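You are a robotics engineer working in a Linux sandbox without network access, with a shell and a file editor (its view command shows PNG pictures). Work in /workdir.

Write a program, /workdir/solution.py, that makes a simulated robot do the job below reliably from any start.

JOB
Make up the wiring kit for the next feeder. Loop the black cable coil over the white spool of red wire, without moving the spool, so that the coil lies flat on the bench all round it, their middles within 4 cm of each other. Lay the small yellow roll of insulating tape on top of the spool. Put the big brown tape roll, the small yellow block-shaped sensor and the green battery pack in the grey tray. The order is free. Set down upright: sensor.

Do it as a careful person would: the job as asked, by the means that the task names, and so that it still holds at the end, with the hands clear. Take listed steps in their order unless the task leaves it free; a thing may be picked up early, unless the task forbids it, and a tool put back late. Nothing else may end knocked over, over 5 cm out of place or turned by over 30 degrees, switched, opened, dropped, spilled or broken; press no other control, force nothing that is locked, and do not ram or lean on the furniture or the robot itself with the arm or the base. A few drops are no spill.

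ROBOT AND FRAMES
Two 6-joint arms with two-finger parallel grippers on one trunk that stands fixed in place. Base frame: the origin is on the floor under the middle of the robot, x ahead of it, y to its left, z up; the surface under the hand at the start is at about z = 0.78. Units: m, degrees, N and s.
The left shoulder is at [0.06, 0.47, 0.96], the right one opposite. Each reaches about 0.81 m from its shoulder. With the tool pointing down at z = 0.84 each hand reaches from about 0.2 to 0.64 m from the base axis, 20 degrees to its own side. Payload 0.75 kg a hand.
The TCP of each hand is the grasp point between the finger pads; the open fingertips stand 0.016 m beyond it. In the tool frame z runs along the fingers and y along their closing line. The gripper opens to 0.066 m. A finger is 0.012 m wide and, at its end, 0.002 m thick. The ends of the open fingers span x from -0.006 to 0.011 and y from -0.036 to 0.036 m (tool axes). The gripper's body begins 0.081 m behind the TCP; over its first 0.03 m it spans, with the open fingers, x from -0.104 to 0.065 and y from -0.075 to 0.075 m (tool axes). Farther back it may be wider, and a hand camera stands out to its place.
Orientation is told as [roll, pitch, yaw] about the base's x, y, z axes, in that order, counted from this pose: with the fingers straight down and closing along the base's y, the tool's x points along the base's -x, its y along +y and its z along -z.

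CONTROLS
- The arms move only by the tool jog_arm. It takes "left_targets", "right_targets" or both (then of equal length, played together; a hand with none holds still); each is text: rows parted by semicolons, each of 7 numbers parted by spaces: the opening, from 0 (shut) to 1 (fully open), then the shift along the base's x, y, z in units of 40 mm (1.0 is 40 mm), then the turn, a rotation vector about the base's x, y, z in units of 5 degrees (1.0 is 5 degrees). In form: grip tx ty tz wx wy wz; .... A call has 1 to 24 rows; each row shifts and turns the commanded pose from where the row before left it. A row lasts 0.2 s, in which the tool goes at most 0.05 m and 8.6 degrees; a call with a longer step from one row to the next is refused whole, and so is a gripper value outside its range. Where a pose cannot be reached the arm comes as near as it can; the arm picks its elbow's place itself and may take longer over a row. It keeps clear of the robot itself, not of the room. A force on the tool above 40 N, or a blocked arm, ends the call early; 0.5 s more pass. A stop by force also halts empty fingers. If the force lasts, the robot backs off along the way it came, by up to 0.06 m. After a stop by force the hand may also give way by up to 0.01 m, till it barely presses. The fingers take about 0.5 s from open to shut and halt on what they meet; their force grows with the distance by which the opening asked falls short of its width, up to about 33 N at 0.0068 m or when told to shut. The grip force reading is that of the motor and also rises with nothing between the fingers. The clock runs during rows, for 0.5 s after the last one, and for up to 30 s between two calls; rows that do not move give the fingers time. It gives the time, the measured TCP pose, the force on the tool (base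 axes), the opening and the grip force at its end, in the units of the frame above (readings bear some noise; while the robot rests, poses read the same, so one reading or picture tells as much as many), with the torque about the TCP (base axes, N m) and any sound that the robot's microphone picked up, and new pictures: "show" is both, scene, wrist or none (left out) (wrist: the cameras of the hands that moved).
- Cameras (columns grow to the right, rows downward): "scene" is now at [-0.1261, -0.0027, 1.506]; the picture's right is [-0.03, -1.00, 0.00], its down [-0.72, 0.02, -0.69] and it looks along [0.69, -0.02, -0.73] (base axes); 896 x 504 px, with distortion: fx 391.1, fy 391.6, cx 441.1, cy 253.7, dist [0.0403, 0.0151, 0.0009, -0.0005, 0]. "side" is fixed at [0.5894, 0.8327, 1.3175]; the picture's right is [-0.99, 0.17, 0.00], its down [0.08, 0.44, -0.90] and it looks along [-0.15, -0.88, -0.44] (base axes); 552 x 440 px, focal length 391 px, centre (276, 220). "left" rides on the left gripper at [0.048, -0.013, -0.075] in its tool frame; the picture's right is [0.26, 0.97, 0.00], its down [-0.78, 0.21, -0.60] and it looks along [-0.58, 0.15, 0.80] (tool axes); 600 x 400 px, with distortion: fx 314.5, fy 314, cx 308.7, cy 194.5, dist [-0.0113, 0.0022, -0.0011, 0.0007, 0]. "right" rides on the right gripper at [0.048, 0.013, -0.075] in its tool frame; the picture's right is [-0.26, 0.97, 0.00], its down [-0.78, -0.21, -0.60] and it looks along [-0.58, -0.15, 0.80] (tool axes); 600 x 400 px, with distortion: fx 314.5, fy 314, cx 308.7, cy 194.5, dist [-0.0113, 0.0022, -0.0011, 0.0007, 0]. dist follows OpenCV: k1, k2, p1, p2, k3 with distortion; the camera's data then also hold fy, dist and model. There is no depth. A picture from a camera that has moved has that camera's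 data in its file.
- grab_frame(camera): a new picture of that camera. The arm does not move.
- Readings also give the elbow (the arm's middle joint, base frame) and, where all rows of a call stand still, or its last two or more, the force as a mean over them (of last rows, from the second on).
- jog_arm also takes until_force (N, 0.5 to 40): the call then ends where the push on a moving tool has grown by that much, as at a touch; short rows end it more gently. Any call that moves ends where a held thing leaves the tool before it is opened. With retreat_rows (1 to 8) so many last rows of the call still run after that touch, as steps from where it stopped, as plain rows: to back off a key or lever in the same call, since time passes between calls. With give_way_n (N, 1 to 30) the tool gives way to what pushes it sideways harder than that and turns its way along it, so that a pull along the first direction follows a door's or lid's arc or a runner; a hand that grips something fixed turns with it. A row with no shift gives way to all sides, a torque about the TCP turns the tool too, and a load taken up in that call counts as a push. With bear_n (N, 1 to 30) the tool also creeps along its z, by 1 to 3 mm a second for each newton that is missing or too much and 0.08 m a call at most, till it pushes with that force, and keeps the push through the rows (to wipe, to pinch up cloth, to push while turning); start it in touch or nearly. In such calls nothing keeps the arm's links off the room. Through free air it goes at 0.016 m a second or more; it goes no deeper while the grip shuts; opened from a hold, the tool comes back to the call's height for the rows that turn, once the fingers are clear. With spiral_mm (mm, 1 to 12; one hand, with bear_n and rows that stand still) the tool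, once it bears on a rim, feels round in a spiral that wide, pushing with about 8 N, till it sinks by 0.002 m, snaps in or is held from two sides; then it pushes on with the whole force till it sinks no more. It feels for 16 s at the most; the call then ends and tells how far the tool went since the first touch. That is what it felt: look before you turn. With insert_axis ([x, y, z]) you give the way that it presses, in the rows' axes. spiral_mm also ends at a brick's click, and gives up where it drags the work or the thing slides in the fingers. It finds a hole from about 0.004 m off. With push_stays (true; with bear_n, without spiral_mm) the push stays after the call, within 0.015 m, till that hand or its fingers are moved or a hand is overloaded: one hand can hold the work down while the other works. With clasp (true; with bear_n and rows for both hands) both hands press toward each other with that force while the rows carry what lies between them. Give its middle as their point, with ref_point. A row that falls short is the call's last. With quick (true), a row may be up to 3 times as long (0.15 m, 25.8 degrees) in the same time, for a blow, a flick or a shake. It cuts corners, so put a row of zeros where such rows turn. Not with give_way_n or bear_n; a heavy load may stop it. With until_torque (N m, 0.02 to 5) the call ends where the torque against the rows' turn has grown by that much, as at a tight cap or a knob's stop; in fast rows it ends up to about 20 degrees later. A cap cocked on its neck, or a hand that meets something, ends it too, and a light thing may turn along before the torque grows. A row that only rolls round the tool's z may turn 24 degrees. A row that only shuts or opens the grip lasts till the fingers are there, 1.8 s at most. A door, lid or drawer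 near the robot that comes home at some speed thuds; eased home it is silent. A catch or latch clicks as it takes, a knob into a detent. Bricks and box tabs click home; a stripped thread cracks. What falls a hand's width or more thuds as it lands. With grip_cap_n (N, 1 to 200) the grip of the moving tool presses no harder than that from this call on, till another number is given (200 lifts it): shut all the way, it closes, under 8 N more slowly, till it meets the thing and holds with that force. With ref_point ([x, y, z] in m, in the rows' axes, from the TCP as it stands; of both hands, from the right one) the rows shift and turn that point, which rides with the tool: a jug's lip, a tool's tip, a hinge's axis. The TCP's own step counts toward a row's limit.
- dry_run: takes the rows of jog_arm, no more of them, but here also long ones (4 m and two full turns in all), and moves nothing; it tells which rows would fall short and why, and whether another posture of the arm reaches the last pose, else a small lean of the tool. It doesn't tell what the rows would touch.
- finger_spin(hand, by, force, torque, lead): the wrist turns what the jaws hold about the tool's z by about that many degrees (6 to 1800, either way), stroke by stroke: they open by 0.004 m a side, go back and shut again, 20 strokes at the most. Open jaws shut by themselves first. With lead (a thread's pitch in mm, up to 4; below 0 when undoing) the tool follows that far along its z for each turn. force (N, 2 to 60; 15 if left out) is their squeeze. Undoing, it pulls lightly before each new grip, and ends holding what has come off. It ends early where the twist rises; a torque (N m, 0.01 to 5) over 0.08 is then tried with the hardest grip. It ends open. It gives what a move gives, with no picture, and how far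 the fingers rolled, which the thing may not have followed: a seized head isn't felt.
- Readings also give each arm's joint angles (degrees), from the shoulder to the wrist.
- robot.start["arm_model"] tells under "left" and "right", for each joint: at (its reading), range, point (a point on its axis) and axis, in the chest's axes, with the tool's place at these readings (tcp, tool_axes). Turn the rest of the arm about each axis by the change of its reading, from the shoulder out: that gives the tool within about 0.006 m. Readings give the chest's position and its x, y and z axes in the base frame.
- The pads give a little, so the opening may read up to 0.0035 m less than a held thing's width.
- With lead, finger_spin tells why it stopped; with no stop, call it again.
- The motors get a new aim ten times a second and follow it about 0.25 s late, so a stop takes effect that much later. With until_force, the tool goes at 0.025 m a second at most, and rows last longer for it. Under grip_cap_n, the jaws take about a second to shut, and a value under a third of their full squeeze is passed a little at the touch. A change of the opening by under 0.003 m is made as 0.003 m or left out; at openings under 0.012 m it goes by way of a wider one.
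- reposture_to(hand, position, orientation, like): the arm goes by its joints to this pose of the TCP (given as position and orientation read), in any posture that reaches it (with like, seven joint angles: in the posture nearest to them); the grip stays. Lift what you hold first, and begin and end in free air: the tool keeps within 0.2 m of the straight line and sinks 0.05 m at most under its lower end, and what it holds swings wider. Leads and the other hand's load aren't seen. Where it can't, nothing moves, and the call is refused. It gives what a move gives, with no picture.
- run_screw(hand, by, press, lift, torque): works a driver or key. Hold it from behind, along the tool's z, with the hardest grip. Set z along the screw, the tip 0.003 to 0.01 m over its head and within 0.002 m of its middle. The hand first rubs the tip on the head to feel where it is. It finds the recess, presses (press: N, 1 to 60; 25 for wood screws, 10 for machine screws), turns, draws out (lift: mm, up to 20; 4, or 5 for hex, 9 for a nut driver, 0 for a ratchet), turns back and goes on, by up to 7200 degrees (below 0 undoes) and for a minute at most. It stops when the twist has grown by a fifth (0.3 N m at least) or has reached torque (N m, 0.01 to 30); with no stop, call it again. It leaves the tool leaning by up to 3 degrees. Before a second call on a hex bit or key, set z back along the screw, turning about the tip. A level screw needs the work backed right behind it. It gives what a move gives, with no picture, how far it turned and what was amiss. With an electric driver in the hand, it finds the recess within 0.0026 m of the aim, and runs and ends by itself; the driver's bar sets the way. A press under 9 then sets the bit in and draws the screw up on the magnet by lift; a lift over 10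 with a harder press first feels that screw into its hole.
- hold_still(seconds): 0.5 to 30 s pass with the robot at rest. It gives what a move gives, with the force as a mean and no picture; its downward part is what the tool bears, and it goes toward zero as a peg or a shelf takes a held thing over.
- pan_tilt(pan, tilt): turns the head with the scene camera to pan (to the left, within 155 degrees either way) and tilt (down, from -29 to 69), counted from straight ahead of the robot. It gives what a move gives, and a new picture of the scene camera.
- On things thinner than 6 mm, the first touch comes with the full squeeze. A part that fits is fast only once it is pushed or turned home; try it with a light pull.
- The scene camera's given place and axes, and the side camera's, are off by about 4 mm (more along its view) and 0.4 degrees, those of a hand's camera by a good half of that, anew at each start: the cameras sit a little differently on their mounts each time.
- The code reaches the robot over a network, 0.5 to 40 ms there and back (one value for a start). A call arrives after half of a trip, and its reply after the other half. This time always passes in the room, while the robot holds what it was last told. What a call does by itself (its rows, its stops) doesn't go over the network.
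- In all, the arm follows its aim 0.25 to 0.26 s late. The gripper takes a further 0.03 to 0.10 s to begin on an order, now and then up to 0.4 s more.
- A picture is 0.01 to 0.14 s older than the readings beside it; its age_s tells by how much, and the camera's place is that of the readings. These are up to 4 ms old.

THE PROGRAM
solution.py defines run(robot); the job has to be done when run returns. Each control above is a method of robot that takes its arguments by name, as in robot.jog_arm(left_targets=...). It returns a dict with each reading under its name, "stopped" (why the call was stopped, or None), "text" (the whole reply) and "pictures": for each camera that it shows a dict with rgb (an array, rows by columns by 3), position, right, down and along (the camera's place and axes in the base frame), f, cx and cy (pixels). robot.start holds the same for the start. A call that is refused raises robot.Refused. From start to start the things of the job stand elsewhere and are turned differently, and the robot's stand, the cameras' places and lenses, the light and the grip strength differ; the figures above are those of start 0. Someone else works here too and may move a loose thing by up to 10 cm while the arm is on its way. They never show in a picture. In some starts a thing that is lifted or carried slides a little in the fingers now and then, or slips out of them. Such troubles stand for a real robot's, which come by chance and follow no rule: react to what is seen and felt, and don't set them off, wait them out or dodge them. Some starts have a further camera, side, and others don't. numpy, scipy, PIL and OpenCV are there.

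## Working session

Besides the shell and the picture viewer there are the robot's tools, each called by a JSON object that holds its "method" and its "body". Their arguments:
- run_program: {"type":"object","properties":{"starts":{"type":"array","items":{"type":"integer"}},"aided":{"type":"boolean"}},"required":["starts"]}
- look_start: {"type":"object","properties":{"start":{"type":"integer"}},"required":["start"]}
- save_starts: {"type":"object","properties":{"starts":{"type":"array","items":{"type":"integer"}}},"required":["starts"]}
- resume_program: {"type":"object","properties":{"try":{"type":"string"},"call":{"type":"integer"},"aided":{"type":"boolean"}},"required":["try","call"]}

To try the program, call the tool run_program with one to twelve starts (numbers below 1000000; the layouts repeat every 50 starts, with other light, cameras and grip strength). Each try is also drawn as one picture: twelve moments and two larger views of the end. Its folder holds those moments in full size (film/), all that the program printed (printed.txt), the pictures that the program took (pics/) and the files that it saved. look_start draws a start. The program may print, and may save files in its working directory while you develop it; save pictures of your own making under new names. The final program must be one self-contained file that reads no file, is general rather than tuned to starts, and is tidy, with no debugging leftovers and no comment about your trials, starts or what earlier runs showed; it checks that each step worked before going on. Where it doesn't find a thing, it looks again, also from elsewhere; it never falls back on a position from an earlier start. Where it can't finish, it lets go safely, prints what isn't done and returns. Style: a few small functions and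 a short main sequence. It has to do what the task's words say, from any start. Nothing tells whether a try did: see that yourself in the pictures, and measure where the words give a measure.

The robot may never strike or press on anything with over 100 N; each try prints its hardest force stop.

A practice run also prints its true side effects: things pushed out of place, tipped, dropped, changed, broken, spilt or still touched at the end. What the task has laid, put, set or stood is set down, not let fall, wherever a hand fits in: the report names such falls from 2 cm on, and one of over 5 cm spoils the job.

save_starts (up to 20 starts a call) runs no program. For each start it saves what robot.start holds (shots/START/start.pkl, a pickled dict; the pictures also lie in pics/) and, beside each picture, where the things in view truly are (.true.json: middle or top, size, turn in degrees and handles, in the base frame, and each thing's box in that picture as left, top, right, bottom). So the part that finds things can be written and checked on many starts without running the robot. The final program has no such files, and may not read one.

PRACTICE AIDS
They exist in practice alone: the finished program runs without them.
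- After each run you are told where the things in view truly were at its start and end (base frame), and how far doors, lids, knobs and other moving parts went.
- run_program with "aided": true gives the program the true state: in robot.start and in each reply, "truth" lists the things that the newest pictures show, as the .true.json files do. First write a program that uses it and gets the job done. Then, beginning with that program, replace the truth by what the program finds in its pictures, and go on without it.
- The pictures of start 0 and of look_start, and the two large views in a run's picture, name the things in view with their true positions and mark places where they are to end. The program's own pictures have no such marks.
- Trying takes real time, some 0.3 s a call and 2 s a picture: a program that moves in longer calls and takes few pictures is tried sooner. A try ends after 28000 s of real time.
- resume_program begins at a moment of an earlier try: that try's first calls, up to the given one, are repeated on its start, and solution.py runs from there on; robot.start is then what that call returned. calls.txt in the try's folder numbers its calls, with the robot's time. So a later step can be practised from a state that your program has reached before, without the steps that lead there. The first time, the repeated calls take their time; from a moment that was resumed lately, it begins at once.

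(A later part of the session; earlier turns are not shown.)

{"method": "run_program", "body": {"starts": [53,20,21,23,24,26,30,32,33,34,35,36], "aided": true}}

```text
start 53: the program ran to its end; ended at 573 s after 278 calls; force stops 0; side effects: none; picture: runs/022_start53/film.png
truly, at the start (base frame, m): tied cable coil middle [0.486, -0.355, 0.805], turned 179.0 degrees; assembly bench near end top [0.6, -0.25, 0.78], turned 180.0 degrees; insulating tape middle [0.274, -0.302, 0.789], turned -19.0 degrees; wire spool middle [0.377, -0.156, 0.812], turned 180.0 degrees; tape roll middle [0.318, 0.106, 0.804], turned -86.0 degrees; parts tray top [0.611, -0.043, 0.784], turned 17.0 degrees; new photo sensor middle [0.274, 0.278, 0.797], turned -123.0 degrees; driver battery middle [0.463, 0.303, 0.804], turned 154.0 degrees; parts tray middle [0.611, -0.043, 0.795], turned 17.0 degrees; rubber stamp middle [0.4, 0.4, 0.819], turned 180.0 degrees
truly, at the end (base frame, m): tied cable coil middle [0.377, -0.159, 0.805], turned -167.0 degrees; assembly bench near end top [0.6, -0.25, 0.78], turned 180.0 degrees; insulating tape middle [0.377, -0.156, 0.853], turned -8.0 degrees; wire spool middle [0.377, -0.156, 0.812], turned 180.0 degrees; tape roll middle [0.625, -0.066, 0.807], turned -123.0 degrees; parts tray top [0.584, -0.076, 0.784], turned 17.0 degrees; new photo sensor middle [0.517, -0.06, 0.8], turned -133.0 degrees; driver battery middle [0.543, -0.114, 0.807], turned -148.0 degrees; test feeder plug middle [0.4, -0.65, 0.828], turned 180.0 degrees; ink pad middle [0.36, 0.57, 0.788], turned 180.0 degrees; rubber stamp middle [0.4, 0.4, 0.819], turned 180.0 degrees; test feeder outfeed shaft middle [0.454, -0.877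, 0.896], turned to 0.0 degrees (shut 0.0, open 360.0); test feeder outfeed shaft middle [0.489, -0.877, 0.913], turned to 0.0 degrees (shut 0.0, open 360.0); test feeder outfeed shaft middle [0.525, -0.877, 0.931], turned to 0.0 degrees (shut 0.0, open 360.0); test record pad middle [0.62, 0.59, 0.783], turned 180.0 degrees; test feeder outfeed shaft middle [0.561, -0.877, 0.949], turned to 0.0 degrees (shut 0.0, open 360.0)
truly, parts that move: test feeder outfeed shaft turns from 0 (shut) to 360 (open) degrees: 0 at the start, 0 to 0 on the way, 0 at the end; test feeder outfeed shaft turns from 0 (shut) to 360 (open) degrees: 0 at the start, 0 to 0 on the way, 0 at the end; test feeder outfeed shaft turns from 0 (shut) to 360 (open) degrees: 0 at the start, 0 to 0 on the way, 0 at the end; test feeder outfeed shaft turns from 0 (shut) to 360 (open) degrees: 0 at the start, 0 to 0 on the way, 0 at the end; test feeder outfeed shaft turns from 0 (shut) to 360 (open) degrees: 0 at the start, 0 to 0 on the way, 0 at the end; test feeder outfeed shaft turns from 0 (shut) to 360 (open) degrees: 0 at the start, 0 to 0 on the way, 0 at the end; test feeder gate slides from 0 (shut) to 8 (open) mm: 3.7 at the start, 3.7 to 3.7 on the way, 3.7 at the end; test feeder gate knob turns from 0 (shut) to 180 (open) degrees: 90 at the start, 90 to 90 on the way, 90 at the end

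start 20: the program ran to its end; ended at 417 s after 202 calls; force stops 0; side effects: none; picture: runs/022_start20/film.png
truly, at the start (base frame, m): tied cable coil middle [0.501, -0.286, 0.805], turned 63.0 degrees; assembly bench near end top [0.6, -0.15, 0.78], turned 180.0 degrees; insulating tape middle [0.257, 0.01, 0.789], turned 116.0 degrees; wire spool middle [0.393, -0.049, 0.812], turned 180.0 degrees; tape roll middle [0.366, 0.271, 0.804], turned 11.0 degrees; parts tray top [0.589, 0.149, 0.784], turned 164.0 degrees; new photo sensor middle [0.31, 0.379, 0.797], turned -20.0 degrees; driver battery middle [0.287, 0.449, 0.804], turned 47.0 degrees; rubber stamp middle [0.4, 0.5, 0.819], turned 180.0 degrees; parts tray middle [0.589, 0.149, 0.795], turned 164.0 degrees; pliers middle [0.649, 0.407, 0.788], turned 180.0 degrees; test record pad middle [0.62, 0.55, 0.783], turned 180.0 degrees
truly, at the end (base frame, m): tied cable coil middle [0.394, -0.053, 0.805], turned 48.0 degrees; assembly bench near end top [0.6, -0.15, 0.78], turned 180.0 degrees; insulating tape middle [0.397, -0.045, 0.853], turned 106.0 degrees; wire spool middle [0.393, -0.049, 0.812], turned 180.0 degrees; tape roll middle [0.63, 0.14, 0.807], turned 53.0 degrees; parts tray top [0.589, 0.149, 0.784], turned 164.0 degrees; new photo sensor middle [0.544, 0.198, 0.8], turned 14.0 degrees; driver battery middle [0.536, 0.137, 0.807], turned -1.0 degrees; test feeder plug middle [0.4, -0.55, 0.828], turned 180.0 degrees; rubber stamp middle [0.4, 0.5, 0.819], turned 180.0 degrees; ink pad middle [0.36, 0.67, 0.788], turned 180.0 degrees; test feeder outfeed shaft middle [0.454, -0.777, 0.896], turned to 0.0 degrees (shut 0.0, open 360.0); test feeder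 outfeed shaft middle [0.489, -0.777, 0.913], turned to 0.0 degrees (shut 0.0, open 360.0); test feeder outfeed shaft middle [0.525, -0.777, 0.931], turned to 0.0 degrees (shut 0.0, open 360.0); test feeder gate knob middle [0.55, -0.808, 1.138], turned to 90.0 degrees (shut 0.0, open 180.0); test feeder outfeed shaft middle [0.561, -0.777, 0.949], turned to 0.0 degrees (shut 0.0, open 360.0)
truly, parts that move: test feeder outfeed shaft turns from 0 (shut) to 360 (open) degrees: 0 at the start, 0 to 0 on the way, 0 at the end; test feeder outfeed shaft turns from 0 (shut) to 360 (open) degrees: 0 at the start, 0 to 0 on the way, 0 at the end; test feeder outfeed shaft turns from 0 (shut) to 360 (open) degrees: 0 at the start, 0 to 0 on the way, 0 at the end; test feeder outfeed shaft turns from 0 (shut) to 360 (open) degrees: 0 at the start, 0 to 0 on the way, 0 at the end; test feeder gate slides from 0 (shut) to 8 (open) mm: 3.7 at the start, 3.7 to 3.7 on the way, 3.7 at the end; test feeder gate knob turns from 0 (shut) to 180 (open) degrees: 90 at the start, 90 to 90 on the way, 90 at the end; test feeder outfeed shaft turns from 0 (shut) to 360 (open) degrees: 0 at the start, 0 to 0 on the way, 0 at the end; test feeder outfeed shaft turns from 0 (shut) to 360 (open) degrees: 0 at the start, 0 to 0 on the way, 0 at the end

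start 21: the program ran to its end; ended at 377 s after 181 calls; force stops 0; side effects: none; picture: runs/022_start21/film.png
truly, at the start (base frame, m): tied cable coil middle [0.371, -0.37, 0.805], turned 177.0 degrees; assembly bench near end top [0.6, -0.2, 0.78], turned -180.0 degrees; insulating tape middle [0.341, -0.065, 0.789], turned -151.0 degrees; wire spool middle [0.46, -0.119, 0.812], turned -180.0 degrees; tape roll middle [0.349, 0.131, 0.804], turned 106.0 degrees; parts tray top [0.544, 0.145, 0.784], turned 112.0 degrees; new photo sensor middle [0.316, 0.267, 0.797], turned 31.0 degrees; driver battery middle [0.491, 0.38, 0.804], turned -89.0 degrees; parts tray middle [0.544, 0.145, 0.795], turned 112.0 degrees; rubber stamp middle [0.4, 0.45, 0.819], turned -180.0 degrees
truly, at the end (base frame, m): tied cable coil middle [0.459, -0.12, 0.805], turned 177.0 degrees; assembly bench near end top [0.6, -0.2, 0.78], turned -180.0 degrees; insulating tape middle [0.46, -0.119, 0.853], turned -167.0 degrees; wire spool middle [0.46, -0.119, 0.812], turned 180.0 degrees; tape roll middle [0.553, 0.109, 0.807], turned 130.0 degrees; parts tray top [0.544, 0.145, 0.784], turned 112.0 degrees; new photo sensor middle [0.485, 0.176, 0.8], turned 112.0 degrees; driver battery middle [0.537, 0.204, 0.807], turned -158.0 degrees; test feeder plug middle [0.4, -0.6, 0.828], turned -180.0 degrees; rubber stamp middle [0.4, 0.45, 0.819], turned -180.0 degrees; ink pad middle [0.36, 0.62, 0.788], turned -180.0 degrees; test feeder outfeed shaft middle [0.454, -0.827, 0.896], turned to 0.0 degrees (shut 0.0, open 360.0); test feeder outfeed shaft middle [0.489, -0.827, 0.913], turned to 0.0 degrees (shut 0.0, open 360.0); test feeder outfeed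 shaft middle [0.526, -0.827, 0.931], turned to 0.0 degrees (shut 0.0, open 360.0); test feeder outfeed shaft middle [0.561, -0.827, 0.949], turned to 0.0 degrees (shut 0.0, open 360.0); test feeder gate knob middle [0.551, -0.858, 1.138], turned to 90.0 degrees (shut 0.0, open 180.0)
truly, parts that move: test feeder outfeed shaft turns from 0 (shut) to 360 (open) degrees: 0 at the start, 0 to 0 on the way, 0 at the end; test feeder outfeed shaft turns from 0 (shut) to 360 (open) degrees: 0 at the start, 0 to 0 on the way, 0 at the end; test feeder outfeed shaft turns from 0 (shut) to 360 (open) degrees: 0 at the start, 0 to 0 on the way, 0 at the end; test feeder outfeed shaft turns from 0 (shut) to 360 (open) degrees: 0 at the start, 0 to 0 on the way, 0 at the end; test feeder gate knob turns from 0 (shut) to 180 (open) degrees: 90 at the start, 90 to 90 on the way, 90 at the end; test feeder outfeed shaft turns from 0 (shut) to 360 (open) degrees: 0 at the start, 0 to 0 on the way, 0 at the end; test feeder gate slides from 0 (shut) to 8 (open) mm: 3.7 at the start, 3.7 to 3.7 on the way, 3.7 at the end; test feeder outfeed shaft turns from 0 (shut) to 360 (open) degrees: 0 at the start, 0 to 0 on the way, 0 at the end

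start 23: the program ran to its end; ended at 470 s after 247 calls; force stops 2, the hardest at 40 N; side effects: none; picture: runs/022_start23/film.png
truly, at the start (base frame, m): tied cable coil middle [0.401, -0.266, 0.805], turned -1.0 degrees; assembly bench near end top [0.6, -0.15, 0.78], turned -180.0 degrees; insulating tape middle [0.251, -0.065, 0.789], turned 114.0 degrees; wire spool middle [0.367, -0.082, 0.812], turned -180.0 degrees; tape roll middle [0.273, 0.117, 0.804], turned 59.0 degrees; parts tray top [0.582, 0.208, 0.784], turned -88.0 degrees; new photo sensor middle [0.285, 0.272, 0.797], turned -44.0 degrees; driver battery middle [0.38, 0.401, 0.804], turned -14.0 degrees; parts tray middle [0.582, 0.208, 0.795], turned -88.0 degrees; rubber stamp middle [0.4, 0.5, 0.819], turned -180.0 degrees
truly, at the end (base frame, m): tied cable coil middle [0.361, -0.069, 0.805], turned 19.0 degrees; assembly bench near end top [0.6, -0.15, 0.78], turned -180.0 degrees; insulating tape middle [0.256, 0.011, 0.81], turned 49.0 degrees; wire spool middle [0.354, -0.066, 0.812], turned -176.0 degrees; tape roll middle [0.273, 0.117, 0.804], turned 59.0 degrees; parts tray top [0.582, 0.208, 0.784], turned -88.0 degrees; new photo sensor middle [0.285, 0.272, 0.797], turned -44.0 degrees; driver battery middle [0.38, 0.401, 0.804], turned -14.0 degrees; test feeder plug middle [0.4, -0.55, 0.828], turned -180.0 degrees; rubber stamp middle [0.4, 0.5, 0.819], turned -180.0 degrees; ink pad middle [0.36, 0.67, 0.788], turned -180.0 degrees; test feeder outfeed shaft middle [0.454, -0.777, 0.896], turned to 0.0 degrees (shut 0.0, open 360.0); test feeder outfeed shaft middle [0.489, -0.777, 0.913], turned to 0.0 degrees (shut 0.0, open 360.0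); test feeder outfeed shaft middle [0.526, -0.777, 0.931], turned to 0.0 degrees (shut 0.0, open 360.0); test feeder outfeed shaft middle [0.561, -0.777, 0.949], turned to 0.0 degrees (shut 0.0, open 360.0); test feeder gate knob middle [0.551, -0.808, 1.138], turned to 90.0 degrees (shut 0.0, open 180.0)
truly, parts that move: test feeder outfeed shaft turns from 0 (shut) to 360 (open) degrees: 0 at the start, 0 to 0 on the way, 0 at the end; test feeder outfeed shaft turns from 0 (shut) to 360 (open) degrees: 0 at the start, 0 to 0 on the way, 0 at the end; test feeder outfeed shaft turns from 0 (shut) to 360 (open) degrees: 0 at the start, 0 to 0 on the way, 0 at the end; test feeder outfeed shaft turns from 0 (shut) to 360 (open) degrees: 0 at the start, 0 to 0 on the way, 0 at the end; test feeder gate knob turns from 0 (shut) to 180 (open) degrees: 90 at the start, 90 to 90 on the way, 90 at the end; test feeder outfeed shaft turns from 0 (shut) to 360 (open) degrees: 0 at the start, 0 to 0 on the way, 0 at the end; test feeder outfeed shaft turns from 0 (shut) to 360 (open) degrees: 0 at the start, 0 to 0 on the way, 0 at the end

start 24: the program ran to its end; ended at 395 s after 191 calls; force stops 0; side effects: none; picture: runs/022_start24/film.png
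truly, at the start (base frame, m): tied cable coil middle [0.552, -0.282, 0.805], turned -101.0 degrees; assembly bench near end top [0.65, -0.15, 0.78], turned -180.0 degrees; insulating tape middle [0.345, 0.008, 0.789], turned -86.0 degrees; wire spool middle [0.451, -0.04, 0.812], turned -180.0 degrees; tape roll middle [0.36, 0.181, 0.804], turned -43.0 degrees; parts tray top [0.563, 0.2, 0.784], turned 0.0 degrees; new photo sensor middle [0.416, 0.328, 0.797], turned 55.0 degrees; driver battery middle [0.307, 0.378, 0.804], turned -104.0 degrees; rubber stamp middle [0.45, 0.5, 0.819], turned -180.0 degrees; parts tray middle [0.563, 0.2, 0.795], turned 0.0 degrees
truly, at the end (base frame, m): tied cable coil middle [0.461, -0.042, 0.805], turned -57.0 degrees; assembly bench near end top [0.65, -0.15, 0.78], turned -180.0 degrees; insulating tape middle [0.452, -0.038, 0.853], turned -102.0 degrees; wire spool middle [0.451, -0.04, 0.812], turned 180.0 degrees; tape roll middle [0.599, 0.202, 0.807], turned -16.0 degrees; parts tray top [0.563, 0.2, 0.784], turned 0.0 degrees; new photo sensor middle [0.509, 0.242, 0.8], turned -1.0 degrees; driver battery middle [0.504, 0.179, 0.807], turned -90.0 degrees; test feeder plug middle [0.45, -0.55, 0.828], turned -180.0 degrees; rubber stamp middle [0.45, 0.5, 0.819], turned -180.0 degrees; ink pad middle [0.41, 0.67, 0.788], turned -180.0 degrees; test feeder outfeed shaft middle [0.504, -0.777, 0.896], turned to 0.0 degrees (shut 0.0, open 360.0); test feeder outfeed shaft middle [0.539, -0.777, 0.913], turned to 0.0 degrees (shut 0.0, open 360.0); test feeder outfeed shaft middle [0.576, -0.777, 0.931], turned to 0.0 degrees (shut 0.0, open 360.0); test feeder outfeed shaft middle [0.611, -0.777, 0.949],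 turned to 0.0 degrees (shut 0.0, open 360.0); test feeder gate knob middle [0.601, -0.808, 1.138], turned to 90.0 degrees (shut 0.0, open 180.0)
truly, parts that move: test feeder outfeed shaft turns from 0 (shut) to 360 (open) degrees: 0 at the start, 0 to 0 on the way, 0 at the end; test feeder outfeed shaft turns from 0 (shut) to 360 (open) degrees: 0 at the start, 0 to 0 on the way, 0 at the end; test feeder outfeed shaft turns from 0 (shut) to 360 (open) degrees: 0 at the start, 0 to 0 on the way, 0 at the end; test feeder outfeed shaft turns from 0 (shut) to 360 (open) degrees: 0 at the start, 0 to 0 on the way, 0 at the end; test feeder gate slides from 0 (shut) to 8 (open) mm: 3.7 at the start, 3.7 to 3.7 on the way, 3.7 at the end; test feeder gate knob turns from 0 (shut) to 180 (open) degrees: 90 at the start, 90 to 90 on the way, 90 at the end; test feeder outfeed shaft turns from 0 (shut) to 360 (open) degrees: 0 at the start, 0 to 0 on the way, 0 at the end; test feeder outfeed shaft turns from 0 (shut) to 360 (open) degrees: 0 at the start, 0 to 0 on the way, 0 at the end

start 26: the program ran to its end; ended at 419 s after 200 calls; force stops 0; side effects: none; picture: runs/022_start26/film.png
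truly, at the start (base frame, m): tied cable coil middle [0.482, -0.256, 0.805], turned -25.0 degrees; assembly bench near end top [0.6, -0.15, 0.78], turned 180.0 degrees; insulating tape middle [0.253, -0.036, 0.789], turned 4.0 degrees; wire spool middle [0.557, -0.002, 0.812], turned 180.0 degrees; tape roll middle [0.322, 0.19, 0.804], turned -166.0 degrees; parts tray top [0.578, 0.2, 0.784], turned -149.0 degrees; new photo sensor middle [0.277, 0.433, 0.797], turned -117.0 degrees; driver battery middle [0.428, 0.399, 0.804], turned 1.0 degrees; rubber stamp middle [0.4, 0.5, 0.819], turned 180.0 degrees; parts tray middle [0.578, 0.2, 0.795], turned -149.0 degrees; pliers middle [0.649, 0.407, 0.788], turned 180.0 degrees; test record pad middle [0.62, 0.55, 0.783], turned 180.0 degrees; ink pad middle [0.36, 0.67, 0.788], turned 180.0 degrees; test record pad middle [0.62, 0.69, 0.783], turned 180.0 degrees; spanner middle [0.8, 0.3, 0.784], turned -150.0 degrees
truly, at the end (base frame, m): tied cable coil middle [0.553, -0.006, 0.805], turned -10.0 degrees; assembly bench near end top [0.6, -0.15, 0.78], turned 180.0 degrees; insulating tape middle [0.558, -0.003, 0.853], turned 76.0 degrees; wire spool middle [0.557, -0.002, 0.812], turned 180.0 degrees; tape roll middle [0.605, 0.22, 0.807], turned -151.0 degrees; parts tray top [0.572, 0.205, 0.784], turned -160.0 degrees; new photo sensor middle [0.51, 0.227, 0.8], turned -160.0 degrees; driver battery middle [0.521, 0.17, 0.807], turned -70.0 degrees; test feeder plug middle [0.4, -0.55, 0.828], turned 180.0 degrees; rubber stamp middle [0.4, 0.5, 0.819], turned 180.0 degrees; ink pad middle [0.36, 0.67, 0.788], turned 180.0 degrees; test feeder outfeed shaft middle [0.454, -0.777, 0.896], turned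 to 0.0 degrees (shut 0.0, open 360.0); test feeder outfeed shaft middle [0.489, -0.777, 0.913], turned to 0.0 degrees (shut 0.0, open 360.0); test feeder outfeed shaft middle [0.525, -0.777, 0.931], turned to 0.0 degrees (shut 0.0, open 360.0); test feeder outfeed shaft middle [0.561, -0.777, 0.949], turned to 0.0 degrees (shut 0.0, open 360.0); test feeder gate knob middle [0.55, -0.808, 1.138], turned to 90.0 degrees (shut 0.0, open 180.0)
truly, parts that move: test feeder outfeed shaft turns from 0 (shut) to 360 (open) degrees: 0 at the start, 0 to 0 on the way, 0 at the end; test feeder outfeed shaft turns from 0 (shut) to 360 (open) degrees: 0 at the start, 0 to 0 on the way, 0 at the end; test feeder outfeed shaft turns from 0 (shut) to 360 (open) degrees: 0 at the start, 0 to 0 on the way, 0 at the end; test feeder gate knob turns from 0 (shut) to 180 (open) degrees: 90 at the start, 90 to 90 on the way, 90 at the end; test feeder outfeed shaft turns from 0 (shut) to 360 (open) degrees: 0 at the start, 0 to 0 on the way, 0 at the end; test feeder gate slides from 0 (shut) to 8 (open) mm: 3.7 at the start, 3.7 to 3.7 on the way, 3.7 at the end; test feeder outfeed shaft turns from 0 (shut) to 360 (open) degrees: 0 at the start, 0 to 0 on the way, 0 at the end

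start 30: the program ran to its end; ended at 366 s after 183 calls; force stops 0; side effects: none; picture: runs/022_start30/film.png
truly, at the start (base frame, m): tied cable coil middle [0.506, -0.316, 0.805], turned -7.0 degrees; assembly bench near end top [0.6, -0.2, 0.78], turned 180.0 degrees; insulating tape middle [0.281, -0.202, 0.789], turned -55.0 degrees; wire spool middle [0.399, -0.085, 0.812], turned 180.0 degrees; tape roll middle [0.3, 0.166, 0.804], turned 118.0 degrees; parts tray top [0.562, 0.144, 0.784], turned 44.0 degrees; new photo sensor middle [0.291, 0.294, 0.797], turned 150.0 degrees; driver battery middle [0.417, 0.324, 0.804], turned 151.0 degrees; parts tray middle [0.562, 0.144, 0.795], turned 44.0 degrees; rubber stamp middle [0.4, 0.45, 0.819], turned 180.0 degrees; pliers middle [0.649, 0.357, 0.788], turned 180.0 degrees
truly, at the end (base frame, m): tied cable coil middle [0.4, -0.089, 0.805], turned -6.0 degrees; assembly bench near end top [0.6, -0.2, 0.78], turned 180.0 degrees; insulating tape middle [0.4, -0.086, 0.853], turned -58.0 degrees; wire spool middle [0.399, -0.085, 0.812], turned 180.0 degrees; tape roll middle [0.586, 0.172, 0.807], turned 137.0 degrees; parts tray top [0.562, 0.144, 0.784], turned 44.0 degrees; new photo sensor middle [0.494, 0.133, 0.8], turned -136.0 degrees; driver battery middle [0.528, 0.091, 0.807], turned 134.0 degrees; test feeder plug middle [0.4, -0.6, 0.828], turned 180.0 degrees; rubber stamp middle [0.4, 0.45, 0.819], turned 180.0 degrees; ink pad middle [0.36, 0.62, 0.788], turned 180.0 degrees; test feeder outfeed shaft middle [0.454, -0.827, 0.896], turned to 0.0 degrees (shut 0.0, open 360.0); test feeder outfeed shaft middle [0.489, -0.827, 0.913], turned to 0.0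 degrees (shut 0.0, open 360.0); test feeder outfeed shaft middle [0.525, -0.827, 0.931], turned to 0.0 degrees (shut 0.0, open 360.0); test feeder outfeed shaft middle [0.561, -0.827, 0.949], turned to 0.0 degrees (shut 0.0, open 360.0); test feeder gate knob middle [0.55, -0.858, 1.138], turned to 90.0 degrees (shut 0.0, open 180.0)
truly, parts that move: test feeder outfeed shaft turns from 0 (shut) to 360 (open) degrees: 0 at the start, 0 to 0 on the way, 0 at the end; test feeder gate knob turns from 0 (shut) to 180 (open) degrees: 90 at the start, 90 to 90 on the way, 90 at the end; test feeder gate slides from 0 (shut) to 8 (open) mm: 3.7 at the start, 3.7 to 3.7 on the way, 3.7 at the end; test feeder outfeed shaft turns from 0 (shut) to 360 (open) degrees: 0 at the start, 0 to 0 on the way, 0 at the end; test feeder outfeed shaft turns from 0 (shut) to 360 (open) degrees: 0 at the start, 0 to 0 on the way, 0 at the end; test feeder outfeed shaft turns from 0 (shut) to 360 (open) degrees: 0 at the start, 0 to 0 on the way, 0 at the end; test feeder outfeed shaft turns from 0 (shut) to 360 (open) degrees: 0 at the start, 0 to 0 on the way, 0 at the end; test feeder outfeed shaft turns from 0 (shut) to 360 (open) degrees: 0 at the start, 0 to 0 on the way, 0 at the end

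start 32: the program ran to its end; ended at 432 s after 209 calls; force stops 0; side effects: none; picture: runs/022_start32/film.png
truly, at the start (base frame, m): tied cable coil middle [0.45, -0.367, 0.805], turned -99.0 degrees; assembly bench near end top [0.6, -0.2, 0.78], turned -180.0 degrees; insulating tape middle [0.251, -0.117, 0.789], turned 168.0 degrees; wire spool middle [0.371, -0.107, 0.812], turned -180.0 degrees; tape roll middle [0.294, 0.124, 0.804], turned -34.0 degrees; parts tray top [0.586, 0.061, 0.784], turned 175.0 degrees; new photo sensor middle [0.324, 0.299, 0.797], turned 125.0 degrees; driver battery middle [0.455, 0.246, 0.804], turned -172.0 degrees; parts tray middle [0.586, 0.061, 0.795], turned 175.0 degrees; rubber stamp middle [0.4, 0.45, 0.819], turned -180.0 degrees; pliers middle [0.649, 0.358, 0.788], turned 180.0 degrees; test record pad middle [0.62, 0.5, 0.783], turned -180.0 degrees
truly, at the end (base frame, m): tied cable coil middle [0.371, -0.107, 0.805], turned 174.0 degrees; assembly bench near end top [0.6, -0.2, 0.78], turned -180.0 degrees; insulating tape middle [0.372, -0.106, 0.853], turned 153.0 degrees; wire spool middle [0.371, -0.107, 0.812], turned 180.0 degrees; tape roll middle [0.626, 0.056, 0.807], turned 5.0 degrees; parts tray top [0.586, 0.061, 0.784], turned 175.0 degrees; new photo sensor middle [0.529, 0.029, 0.8], turned 146.0 degrees; driver battery middle [0.539, 0.092, 0.807], turned 175.0 degrees; test feeder plug middle [0.4, -0.6, 0.828], turned -180.0 degrees; rubber stamp middle [0.4, 0.45, 0.819], turned -180.0 degrees; ink pad middle [0.36, 0.62, 0.788], turned -180.0 degrees; test feeder outfeed shaft middle [0.454, -0.827, 0.896], turned to 0.0 degrees (shut 0.0, open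 360.0); test feeder outfeed shaft middle [0.489, -0.827, 0.913], turned to 0.0 degrees (shut 0.0, open 360.0); test feeder outfeed shaft middle [0.526, -0.827, 0.931], turned to 0.0 degrees (shut 0.0, open 360.0); test feeder gate middle [0.574, -0.827, 1.171], slid to 0.0037 (shut 0.0, open 0.008); test feeder outfeed shaft middle [0.561, -0.827, 0.949], turned to 0.0 degrees (shut 0.0, open 360.0)
truly, parts that move: test feeder outfeed shaft turns from 0 (shut) to 360 (open) degrees: 0 at the start, 0 to 0 on the way, 0 at the end; test feeder gate knob turns from 0 (shut) to 180 (open) degrees: 90 at the start, 90 to 90 on the way, 90 at the end; test feeder gate slides from 0 (shut) to 8 (open) mm: 3.7 at the start, 3.7 to 3.7 on the way, 3.7 at the end; test feeder outfeed shaft turns from 0 (shut) to 360 (open) degrees: 0 at the start, 0 to 0 on the way, 0 at the end; test feeder outfeed shaft turns from 0 (shut) to 360 (open) degrees: 0 at the start, 0 to 0 on the way, 0 at the end; test feeder outfeed shaft turns from 0 (shut) to 360 (open) degrees: 0 at the start, 0 to 0 on the way, 0 at the end; test feeder outfeed shaft turns from 0 (shut) to 360 (open) degrees: 0 at the start, 0 to 0 on the way, 0 at the end

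start 33: the program ran to its end; ended at 442 s after 219 calls; force stops 0; side effects: none; picture: runs/022_start33/film.png
truly, at the start (base frame, m): tied cable coil middle [0.447, -0.35, 0.805], turned 161.0 degrees; assembly bench near end top [0.6, -0.25, 0.78], turned 180.0 degrees; insulating tape middle [0.25, -0.224, 0.789], turned -3.0 degrees; wire spool middle [0.507, -0.132, 0.812], turned 180.0 degrees; tape roll middle [0.342, 0.104, 0.804], turned -176.0 degrees; parts tray top [0.565, 0.095, 0.784], turned 158.0 degrees; new photo sensor middle [0.24, 0.249, 0.797], turned 33.0 degrees; driver battery middle [0.297, 0.354, 0.804], turned -62.0 degrees; rubber stamp middle [0.4, 0.4, 0.819], turned 180.0 degrees; parts tray middle [0.565, 0.095, 0.795], turned 158.0 degrees
truly, at the end (base frame, m): tied cable coil middle [0.507, -0.134, 0.805], turned 152.0 degrees; assembly bench near end top [0.6, -0.25, 0.78], turned 180.0 degrees; insulating tape middle [0.508, -0.133, 0.853], turned -33.0 degrees; wire spool middle [0.507, -0.132, 0.812], turned 180.0 degrees; tape roll middle [0.604, 0.083, 0.807], turned -133.0 degrees; parts tray top [0.565, 0.095, 0.784], turned 158.0 degrees; new photo sensor middle [0.494, 0.085, 0.8], turned 113.0 degrees; driver battery middle [0.528, 0.14, 0.807], turned -22.0 degrees; test feeder plug middle [0.4, -0.65, 0.828], turned 180.0 degrees; ink pad middle [0.36, 0.57, 0.788], turned 180.0 degrees; rubber stamp middle [0.4, 0.4, 0.819], turned 180.0 degrees; test feeder outfeed shaft middle [0.454, -0.877, 0.896], turned to 0.0 degrees (shut 0.0, open 360.0); test feeder outfeed shaft middle [0.489, -0.877, 0.913], turned to 0.0 degrees (shut 0.0, open 360.0); test feeder outfeed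 shaft middle [0.525, -0.877, 0.931], turned to 0.0 degrees (shut 0.0, open 360.0); test record pad middle [0.62, 0.59, 0.783], turned 180.0 degrees; test record pad middle [0.62, 0.45, 0.783], turned 180.0 degrees
truly, parts that move: test feeder outfeed shaft turns from 0 (shut) to 360 (open) degrees: 0 at the start, 0 to 0 on the way, 0 at the end; test feeder gate slides from 0 (shut) to 8 (open) mm: 3.7 at the start, 3.7 to 3.7 on the way, 3.7 at the end; test feeder gate knob turns from 0 (shut) to 180 (open) degrees: 90 at the start, 90 to 90 on the way, 90 at the end; test feeder outfeed shaft turns from 0 (shut) to 360 (open) degrees: 0 at the start, 0 to 0 on the way, 0 at the end; test feeder outfeed shaft turns from 0 (shut) to 360 (open) degrees: 0 at the start, 0 to 0 on the way, 0 at the end; test feeder outfeed shaft turns from 0 (shut) to 360 (open) degrees: 0 at the start, 0 to 0 on the way, 0 at the end

start 34: the program ran to its end; ended at 437 s after 216 calls; force stops 0; side effects: none; picture: runs/022_start34/film.png
truly, at the start (base frame, m): tied cable coil middle [0.462, -0.363, 0.805], turned 173.0 degrees; assembly bench near end top [0.6, -0.2, 0.78], turned 180.0 degrees; insulating tape middle [0.255, -0.307, 0.789], turned 18.0 degrees; wire spool middle [0.526, -0.12, 0.812], turned 180.0 degrees; tape roll middle [0.388, 0.111, 0.804], turned 77.0 degrees; parts tray top [0.625, 0.078, 0.784], turned -164.0 degrees; new photo sensor middle [0.361, 0.294, 0.797], turned 146.0 degrees; driver battery middle [0.32, 0.435, 0.804], turned -105.0 degrees; parts tray middle [0.625, 0.078, 0.795], turned -164.0 degrees
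truly, at the end (base frame, m): tied cable coil middle [0.533, -0.125, 0.805], turned -153.0 degrees; assembly bench near end top [0.6, -0.2, 0.78], turned 180.0 degrees; insulating tape middle [0.528, -0.118, 0.853], turned 0.0 degrees; wire spool middle [0.526, -0.12, 0.812], turned 180.0 degrees; tape roll middle [0.642, 0.124, 0.807], turned 120.0 degrees; parts tray top [0.602, 0.104, 0.784], turned -163.0 degrees; new photo sensor middle [0.542, 0.129, 0.8], turned -163.0 degrees; driver battery middle [0.559, 0.077, 0.807], turned 152.0 degrees; test feeder plug middle [0.4, -0.6, 0.828], turned 180.0 degrees; rubber stamp middle [0.4, 0.45, 0.819], turned 180.0 degrees; ink pad middle [0.36, 0.62, 0.788], turned 180.0 degrees; test feeder outfeed shaft middle [0.454, -0.827, 0.896], turned to 0.0 degrees (shut 0.0, open 360.0); test feeder outfeed shaft middle [0.489, -0.827, 0.913], turned to 0.0 degrees (shut 0.0, open 360.0); test feeder outfeed shaft middle [0.525, -0.827, 0.931], turned to 0.0 degrees (shut 0.0, open 360.0); test feeder outfeed shaft middle [0.561, -0.827, 0.949], turned to 0.0 degrees (shut 0.0, open 360.0); test feeder gate middle [0.574, -0.827, 1.171], slid to 0.0037 (shut 0.0, open 0.008)
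truly, parts that move: test feeder outfeed shaft turns from 0 (shut) to 360 (open) degrees: 0 at the start, 0 to 0 on the way, 0 at the end; test feeder gate knob turns from 0 (shut) to 180 (open) degrees: 90 at the start, 90 to 90 on the way, 90 at the end; test feeder gate slides from 0 (shut) to 8 (open) mm: 3.7 at the start, 3.7 to 3.7 on the way, 3.7 at the end; test feeder outfeed shaft turns from 0 (shut) to 360 (open) degrees: 0 at the start, 0 to 0 on the way, 0 at the end; test feeder outfeed shaft turns from 0 (shut) to 360 (open) degrees: 0 at the start, 0 to 0 on the way, 0 at the end; test feeder outfeed shaft turns from 0 (shut) to 360 (open) degrees: 0 at the start, 0 to 0 on the way, 0 at the end; test feeder outfeed shaft turns from 0 (shut) to 360 (open) degrees: 0 at the start, 0 to 0 on the way, 0 at the end

start 35: the program ran to its end; ended at 378 s after 185 calls; force stops 0; side effects: none; picture: runs/022_start35/film.png
truly, at the start (base frame, m): tied cable coil middle [0.377, -0.27, 0.805], turned -5.0 degrees; assembly bench near end top [0.6, -0.2, 0.78], turned -180.0 degrees; insulating tape middle [0.319, -0.062, 0.789], turned -98.0 degrees; wire spool middle [0.486, -0.058, 0.812], turned -180.0 degrees; tape roll middle [0.292, 0.123, 0.804], turned -175.0 degrees; parts tray top [0.488, 0.118, 0.784], turned 22.0 degrees; new photo sensor middle [0.217, 0.306, 0.797], turned 24.0 degrees; driver battery middle [0.443, 0.315, 0.804], turned 33.0 degrees; parts tray middle [0.488, 0.118, 0.795], turned 22.0 degrees; rubber stamp middle [0.4, 0.45, 0.819], turned -180.0 degrees; pliers middle [0.649, 0.358, 0.788], turned 180.0 degrees; test record pad middle [0.62, 0.5, 0.783], turned -180.0 degrees; spanner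 middle [0.8, 0.25, 0.784], turned -150.0 degrees
truly, at the end (base frame, m): tied cable coil middle [0.485, -0.063, 0.805], turned 10.0 degrees; assembly bench near end top [0.6, -0.2, 0.78], turned -180.0 degrees; insulating tape middle [0.486, -0.058, 0.853], turned -116.0 degrees; wire spool middle [0.486, -0.058, 0.812], turned -180.0 degrees; tape roll middle [0.516, 0.143, 0.807], turned -147.0 degrees; parts tray top [0.479, 0.14, 0.784], turned 13.0 degrees; new photo sensor middle [0.437, 0.093, 0.8], turned 43.0 degrees; driver battery middle [0.419, 0.147, 0.807], turned -62.0 degrees; test feeder plug middle [0.4, -0.6, 0.828], turned -180.0 degrees; rubber stamp middle [0.4, 0.45, 0.819], turned -180.0 degrees; ink pad middle [0.36, 0.62, 0.788], turned -180.0 degrees; test feeder outfeed shaft middle [0.454, -0.827, 0.896], turned to 0.0 degrees (shut 0.0, open 360.0); test feeder outfeed shaft middle [0.489, -0.827, 0.913], turned to 0.0 degrees (shut 0.0, open 360.0); test feeder outfeed shaft middle [0.526, -0.827, 0.931], turned to 0.0 degrees (shut 0.0, open 360.0); test feeder outfeed shaft middle [0.561, -0.827, 0.949], turned to 0.0 degrees (shut 0.0, open 360.0); test feeder gate middle [0.574, -0.827, 1.171], slid to 0.0037 (shut 0.0, open 0.008)
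truly, parts that move: test feeder outfeed shaft turns from 0 (shut) to 360 (open) degrees: 0 at the start, 0 to 0 on the way, 0 at the end; test feeder outfeed shaft turns from 0 (shut) to 360 (open) degrees: 0 at the start, 0 to 0 on the way, 0 at the end; test feeder outfeed shaft turns from 0 (shut) to 360 (open) degrees: 0 at the start, 0 to 0 on the way, 0 at the end; test feeder gate knob turns from 0 (shut) to 180 (open) degrees: 90 at the start, 90 to 90 on the way, 90 at the end; test feeder gate slides from 0 (shut) to 8 (open) mm: 3.7 at the start, 3.7 to 3.7 on the way, 3.7 at the end; test feeder outfeed shaft turns from 0 (shut) to 360 (open) degrees: 0 at the start, 0 to 0 on the way, 0 at the end; test feeder outfeed shaft turns from 0 (shut) to 360 (open) degrees: 0 at the start, 0 to 0 on the way, 0 at the end; test feeder outfeed shaft turns from 0 (shut) to 360 (open) degrees: 0 at the start, 0 to 0 on the way, 0 at the end

start 36: the program ran to its end; ended at 391 s after 189 calls; force stops 0; side effects: none; picture: runs/022_start36/film.png
truly, at the start (base frame, m): tied cable coil middle [0.423, -0.258, 0.805], turned 86.0 degrees; assembly bench near end top [0.6, -0.15, 0.78], turned 180.0 degrees; insulating tape middle [0.313, -0.073, 0.789], turned 69.0 degrees; wire spool middle [0.434, -0.025, 0.812], turned 180.0 degrees; tape roll middle [0.281, 0.195, 0.804], turned 143.0 degrees; parts tray top [0.509, 0.224, 0.784], turned -170.0 degrees; new photo sensor middle [0.339, 0.39, 0.797], turned 85.0 degrees; driver battery middle [0.42, 0.384, 0.804], turned 180.0 degrees; parts tray middle [0.509, 0.224, 0.795], turned -170.0 degrees; rubber stamp middle [0.4, 0.5, 0.819], turned 180.0 degrees
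truly, at the end (base frame, m): tied cable coil middle [0.435, -0.03, 0.805], turned 59.0 degrees; assembly bench near end top [0.6, -0.15, 0.78], turned 180.0 degrees; insulating tape middle [0.434, -0.025, 0.853], turned 42.0 degrees; wire spool middle [0.434, -0.025, 0.812], turned 180.0 degrees; tape roll middle [0.545, 0.221, 0.807], turned 169.0 degrees; parts tray top [0.509, 0.224, 0.784], turned -170.0 degrees; new photo sensor middle [0.465, 0.168, 0.8], turned 10.0 degrees; driver battery middle [0.452, 0.234, 0.807], turned 100.0 degrees; test feeder plug middle [0.4, -0.55, 0.828], turned 180.0 degrees; rubber stamp middle [0.4, 0.5, 0.819], turned 180.0 degrees; ink pad middle [0.36, 0.67, 0.788], turned 180.0 degrees; test feeder outfeed shaft middle [0.454, -0.777, 0.896], turned to 0.0 degrees (shut 0.0, open 360.0); test feeder outfeed shaft middle [0.489, -0.777, 0.913], turned to 0.0 degrees (shut 0.0, open 360.0); test feeder outfeed shaft middle [0.525, -0.777, 0.931], turned to 0.0 degrees (shut 0.0, open 360.0); test feeder gate knob middle [0.55, -0.808, 1.138], turned to 90.0 degrees (shut 0.0, open 180.0); test feeder outfeed shaft middle [0.561, -0.777, 0.949], turned to 0.0 degrees (shut 0.0, open 360.0)
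truly, parts that move: test feeder outfeed shaft turns from 0 (shut) to 360 (open) degrees: 0 at the start, 0 to 0 on the way, 0 at the end; test feeder outfeed shaft turns from 0 (shut) to 360 (open) degrees: 0 at the start, 0 to 0 on the way, 0 at the end; test feeder outfeed shaft turns from 0 (shut) to 360 (open) degrees: 0 at the start, 0 to 0 on the way, 0 at the end; test feeder outfeed shaft turns from 0 (shut) to 360 (open) degrees: 0 at the start, 0 to 0 on the way, 0 at the end; test feeder gate slides from 0 (shut) to 8 (open) mm: 3.7 at the start, 3.7 to 3.7 on the way, 3.7 at the end; test feeder outfeed shaft turns from 0 (shut) to 360 (open) degrees: 0 at the start, 0 to 0 on the way, 0 at the end; test feeder gate knob turns from 0 (shut) to 180 (open) degrees: 90 at the start, 90 to 90 on the way, 90 at the end
```

```bash
cd /workdir && python3 sm.py 022 | sed 's/down\[[^]]*\]/down/g' | fold -w 250
```

```text
== 022_start20 | tape r1.5 t-0 L2:tape@r:gone0.33/0.6e(5,-95,1) <the tape (gone)> L3:tape@s:found0.59/1.0e(-1,1,1) | tape r2.3 t20 w0.0133 down | coil r2.8 t-0 w0.0473 sag11 down | roll l1.9 t28 w0.0125 down | NUDGE l0.4 t20 w0.0 | sensor l1.3 t8 w0.
0188 down | battery l1.1 t15 w0.0445 down | None none | None none <The kit is made up.> <cpu 113 calls 202 looks 48>
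== 022_start21 | tape r1.5 t-0 w0.0127 down | coil r2.7 t8 w0.0502 sag7 down | roll l1.1 t20 w0.0123 down | sensor l0.5 t7 w0.039 down | battery l0.8 t8 w0.0445 down | None none | None none <The kit is made up.> <cpu 110 calls 181 looks 42>
== 022_start23 | tape r1.5 t-0 w0.0133 down | coil r2.6 t-0 w0.0464 L12:coil@s*:moved0.16/0.8e(-11,25,74 tilt 13/48) !! 51 (right): F 40 N L13:coil@s*:moved0.12/0.7e(-31,28,102 tilt 34/70) L13:spoo@s:moved0.60/0.9e(2,-3,0) L13:tape@s:moved0.66/1.0e(4
,-3,0) !! 60 (right): F 40 N L14:coil@s*:moved0.47/0.8e(-30,7,28 tilt 17/51) L15:coil@s*:moved0.41/0.8e(-16,-5,0 tilt 27/28) L15:tape@s:moved0.81/1.0e(3,-3,0 tilt 90/90) <there is no way to set the coil down> <there is no way to set the coil down> <t
here is no way to set the coil down> <there is no way to set the coil down> <there is no way to set the coil down> <there is no way to set the coil down> <there is no way to set the coil down> <there is no way to set the coil down> <there is no way t
o set the coil down> <there is no way to set the coil down> <there is no way to set the coil down> <there is no way to set the coil down> <there is no way to set the coil down> <there is no way to set the coil down> <there is no way to set the coil d
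own> <there is no way to set the coil down> <there is no way to set the coil down> <there is no way to set the coil down> <there is no way to set the coil down> <there is no way to set the coil down> <there is no way to set the coil down> <there is n
o way to set the coil down> <there is no way to set the coil down> <there is no way to set the coil down> <there is no way to set the coil down> <there is no way to set the coil down> <there is no way to set the coil down> <there is no way to set the
 coil down> <there is no way to set the coil down> <there is no way to set the coil down> <there is no way to set the coil down> <there is no way to set the coil down> <there is no way to set the coil down> <there is no way to set the coil down> <the
re is no way to set the coil down> <there is no way to set the coil down> <there is no way to set the coil down> <there is no way to set the coil down> <there is no way to set the coil down> <there is no way to set the coil down> <there is no way to 
set the coil down> <there is no way to set the coil down> down L58:spoo@r:moved0.63/0.4e(7,-6,0) <Not done: the insulating tape is not on the spool; the tape roll is not in the tray; the sensor is not upright in the tray; the battery pack is not in> 
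<cpu 169 calls 247 looks 59>
== 022_start24 | tape r2.0 t10 w0.0136 down | coil r2.8 t8 w0.0508 L12:coil@s*:moved0.70/0.6e(-1,1,0 tilt 9/8) sag17 down | roll l1.0 t10 w0.0117 down | sensor l0.3 t8 w0.0389 down | battery l0.8 t-0 w0.0416 !! 152 (left): the held thing left the too
l [] L37:batt@s:found0.51/1.0e(-2,3,0,-4d) | battery l0.8 t-0 w0.0446 down | None none | None none <The kit is made up.> <cpu 104 calls 191 looks 47>
== 022_start26 | tray l0.3 t-0 w0.0023 down | tape l3.7 t42 w0.0157 down | coil r4.9 t8 w0.0481 L16:coil@s*:moved0.57/0.6e(3,5,-5 tilt 7/7) sag15 down | roll l0.9 t10 w0.0116 down | sensor l0.3 t8 w0.0389 down | battery l0.9 t8 w0.0444 down | None no
ne | None none <The kit is made up.> <cpu 116 calls 200 looks 46>
== 022_start30 | tape r1.5 t-0 w0.0135 down | coil r2.6 t-0 w0.0485 L12:coil@s*:moved0.52/0.9e(9,7,4 tilt 10/9) sag18 down | roll l1.2 t-10 w0.0127 {c96 miss -1.2 2.4 -6.5} down | sensor l0.5 t8 w0.0387 down | battery l1.6 t15 L34:batt@s:moved0.64/0.
9e(1,3,0,3d) <the battery (moved)> | battery l1.6 t15 w0.0445 down | None none | None none <The kit is made up.> <cpu 94 calls 183 looks 44>
== 022_start32 | tape r1.5 t-0 w0.0134 down | coil r2.8 t-0 w0.0493 L12:coil@s*:moved0.64/0.8e(8,-11,-3 tilt 20/15) L13:coil@s*:moved0.74/0.9e(4,-6,-3 tilt 8/6) sag24 down | roll l3.3 t28 w0.0143 down | NUDGE l1.7 t35 w0.0 | sensor l3.0 t30 L29:sens@
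l:gone0.62/0.2e(-20,-77,1,-9d) <the sensor (gone)> L30:sens@s:found0.67/1.0e(4,-6,0,-2d) | sensor l2.8 t30 w0.0189 down | battery l1.9 t22 w0.0445 down | None none | None none <The kit is made up.> <cpu 114 calls 209 looks 48>
== 022_start33 | tape r1.8 t-0 L2:tape@s:moved0.71/0.7e(-3,7,1) <the tape (moved)> | tape r1.6 t-0 w0.0137 down | coil r2.8 t-8 w0.0498 L14:coil@s*:moved0.78/0.6e(-2,6,1 tilt 17/17) sag24 down | roll l2.0 t35 w0.0137 L22:roll@l*:moved0.65/0.4e(-2,2,0
 tilt 10/11) down | NUDGE l0.5 t20 w0.0 | sensor l1.6 t-8 w0.019 down | battery l1.2 t8 w0.0445 !! 172 (left): the held thing left the tool [] L40:batt@s:found0.47/1.0e(-3,1,0,1d) | battery l1.3 t8 w0.0445 {c201 miss -1. 1.8 -6.4} down | None none | 
None none <The kit is made up.> <cpu 115 calls 219 looks 50>
== 022_start34 | tray l1.2 t20 w0.0024 down | tape r2.4 t-10 w0.0139 down | coil r2.8 t8 w0.0507 L16:coil@s*:moved0.75/0.7e(-3,0,3 tilt 11/12) sag18 down | roll l2.8 t35 w0.0163 down | NUDGE l0.9 t28 w0.0 | sensor l0.8 t15 w0.0391 down | battery l1.9
 t30 w0.0445 down | None none | None none <The kit is made up.> <cpu 111 calls 216 looks 49>
== 022_start35 | tray l0.5 t-0 w0.0025 down | tape r2.4 t-10 w0.0136 down | coil r2.7 t-0 w0.048 L16:coil@s*:moved0.70/0.7e(4,-3,-3 tilt 12/13) sag18 down | roll l0.7 t0 w0.0112 down | sensor l1.8 t-15 w0.0189 down | battery l1.6 t0 w0.0446 down | No
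ne none | None none <The kit is made up.> <cpu 102 calls 185 looks 46>
== 022_start36 | tape r2.2 t-10 w0.0137 down | coil r2.9 t-0 w0.0464 sag8 down | roll l0.7 t-0 w0.0118 down | sensor l0.2 t0 L26:sens@s:moved0.70/1.0e(-4,-4,0,-1d) <the sensor (moved)> | sensor l0.2 t0 w0.0388 down | battery l0.4 t8 w0.0445 down | No
ne none | None none <The kit is made up.> <cpu 110 calls 189 looks 45>
== 022_start53 | tray r2.9 t20 w0.0024 down | tape r1.5 t-0 w0.0134 down | coil r2.7 t-0 w0.0474 L16:coil@s*:moved0.67/0.8e(9,1,-1 tilt 9/8) sag16 down | roll r3.0 t28 w0.0128 down | NUDGE r3.5 t28 w0.0 | sensor l3.8 t-0 w0.0189 down | sensor r1.3 t2
2 w0.0189 down | battery l4.2 t-0 w0.0445 down | battery r1.2 t22 w0.0444 down | None none | None none <The kit is made up.> <cpu 139 calls 278 looks 66>
```

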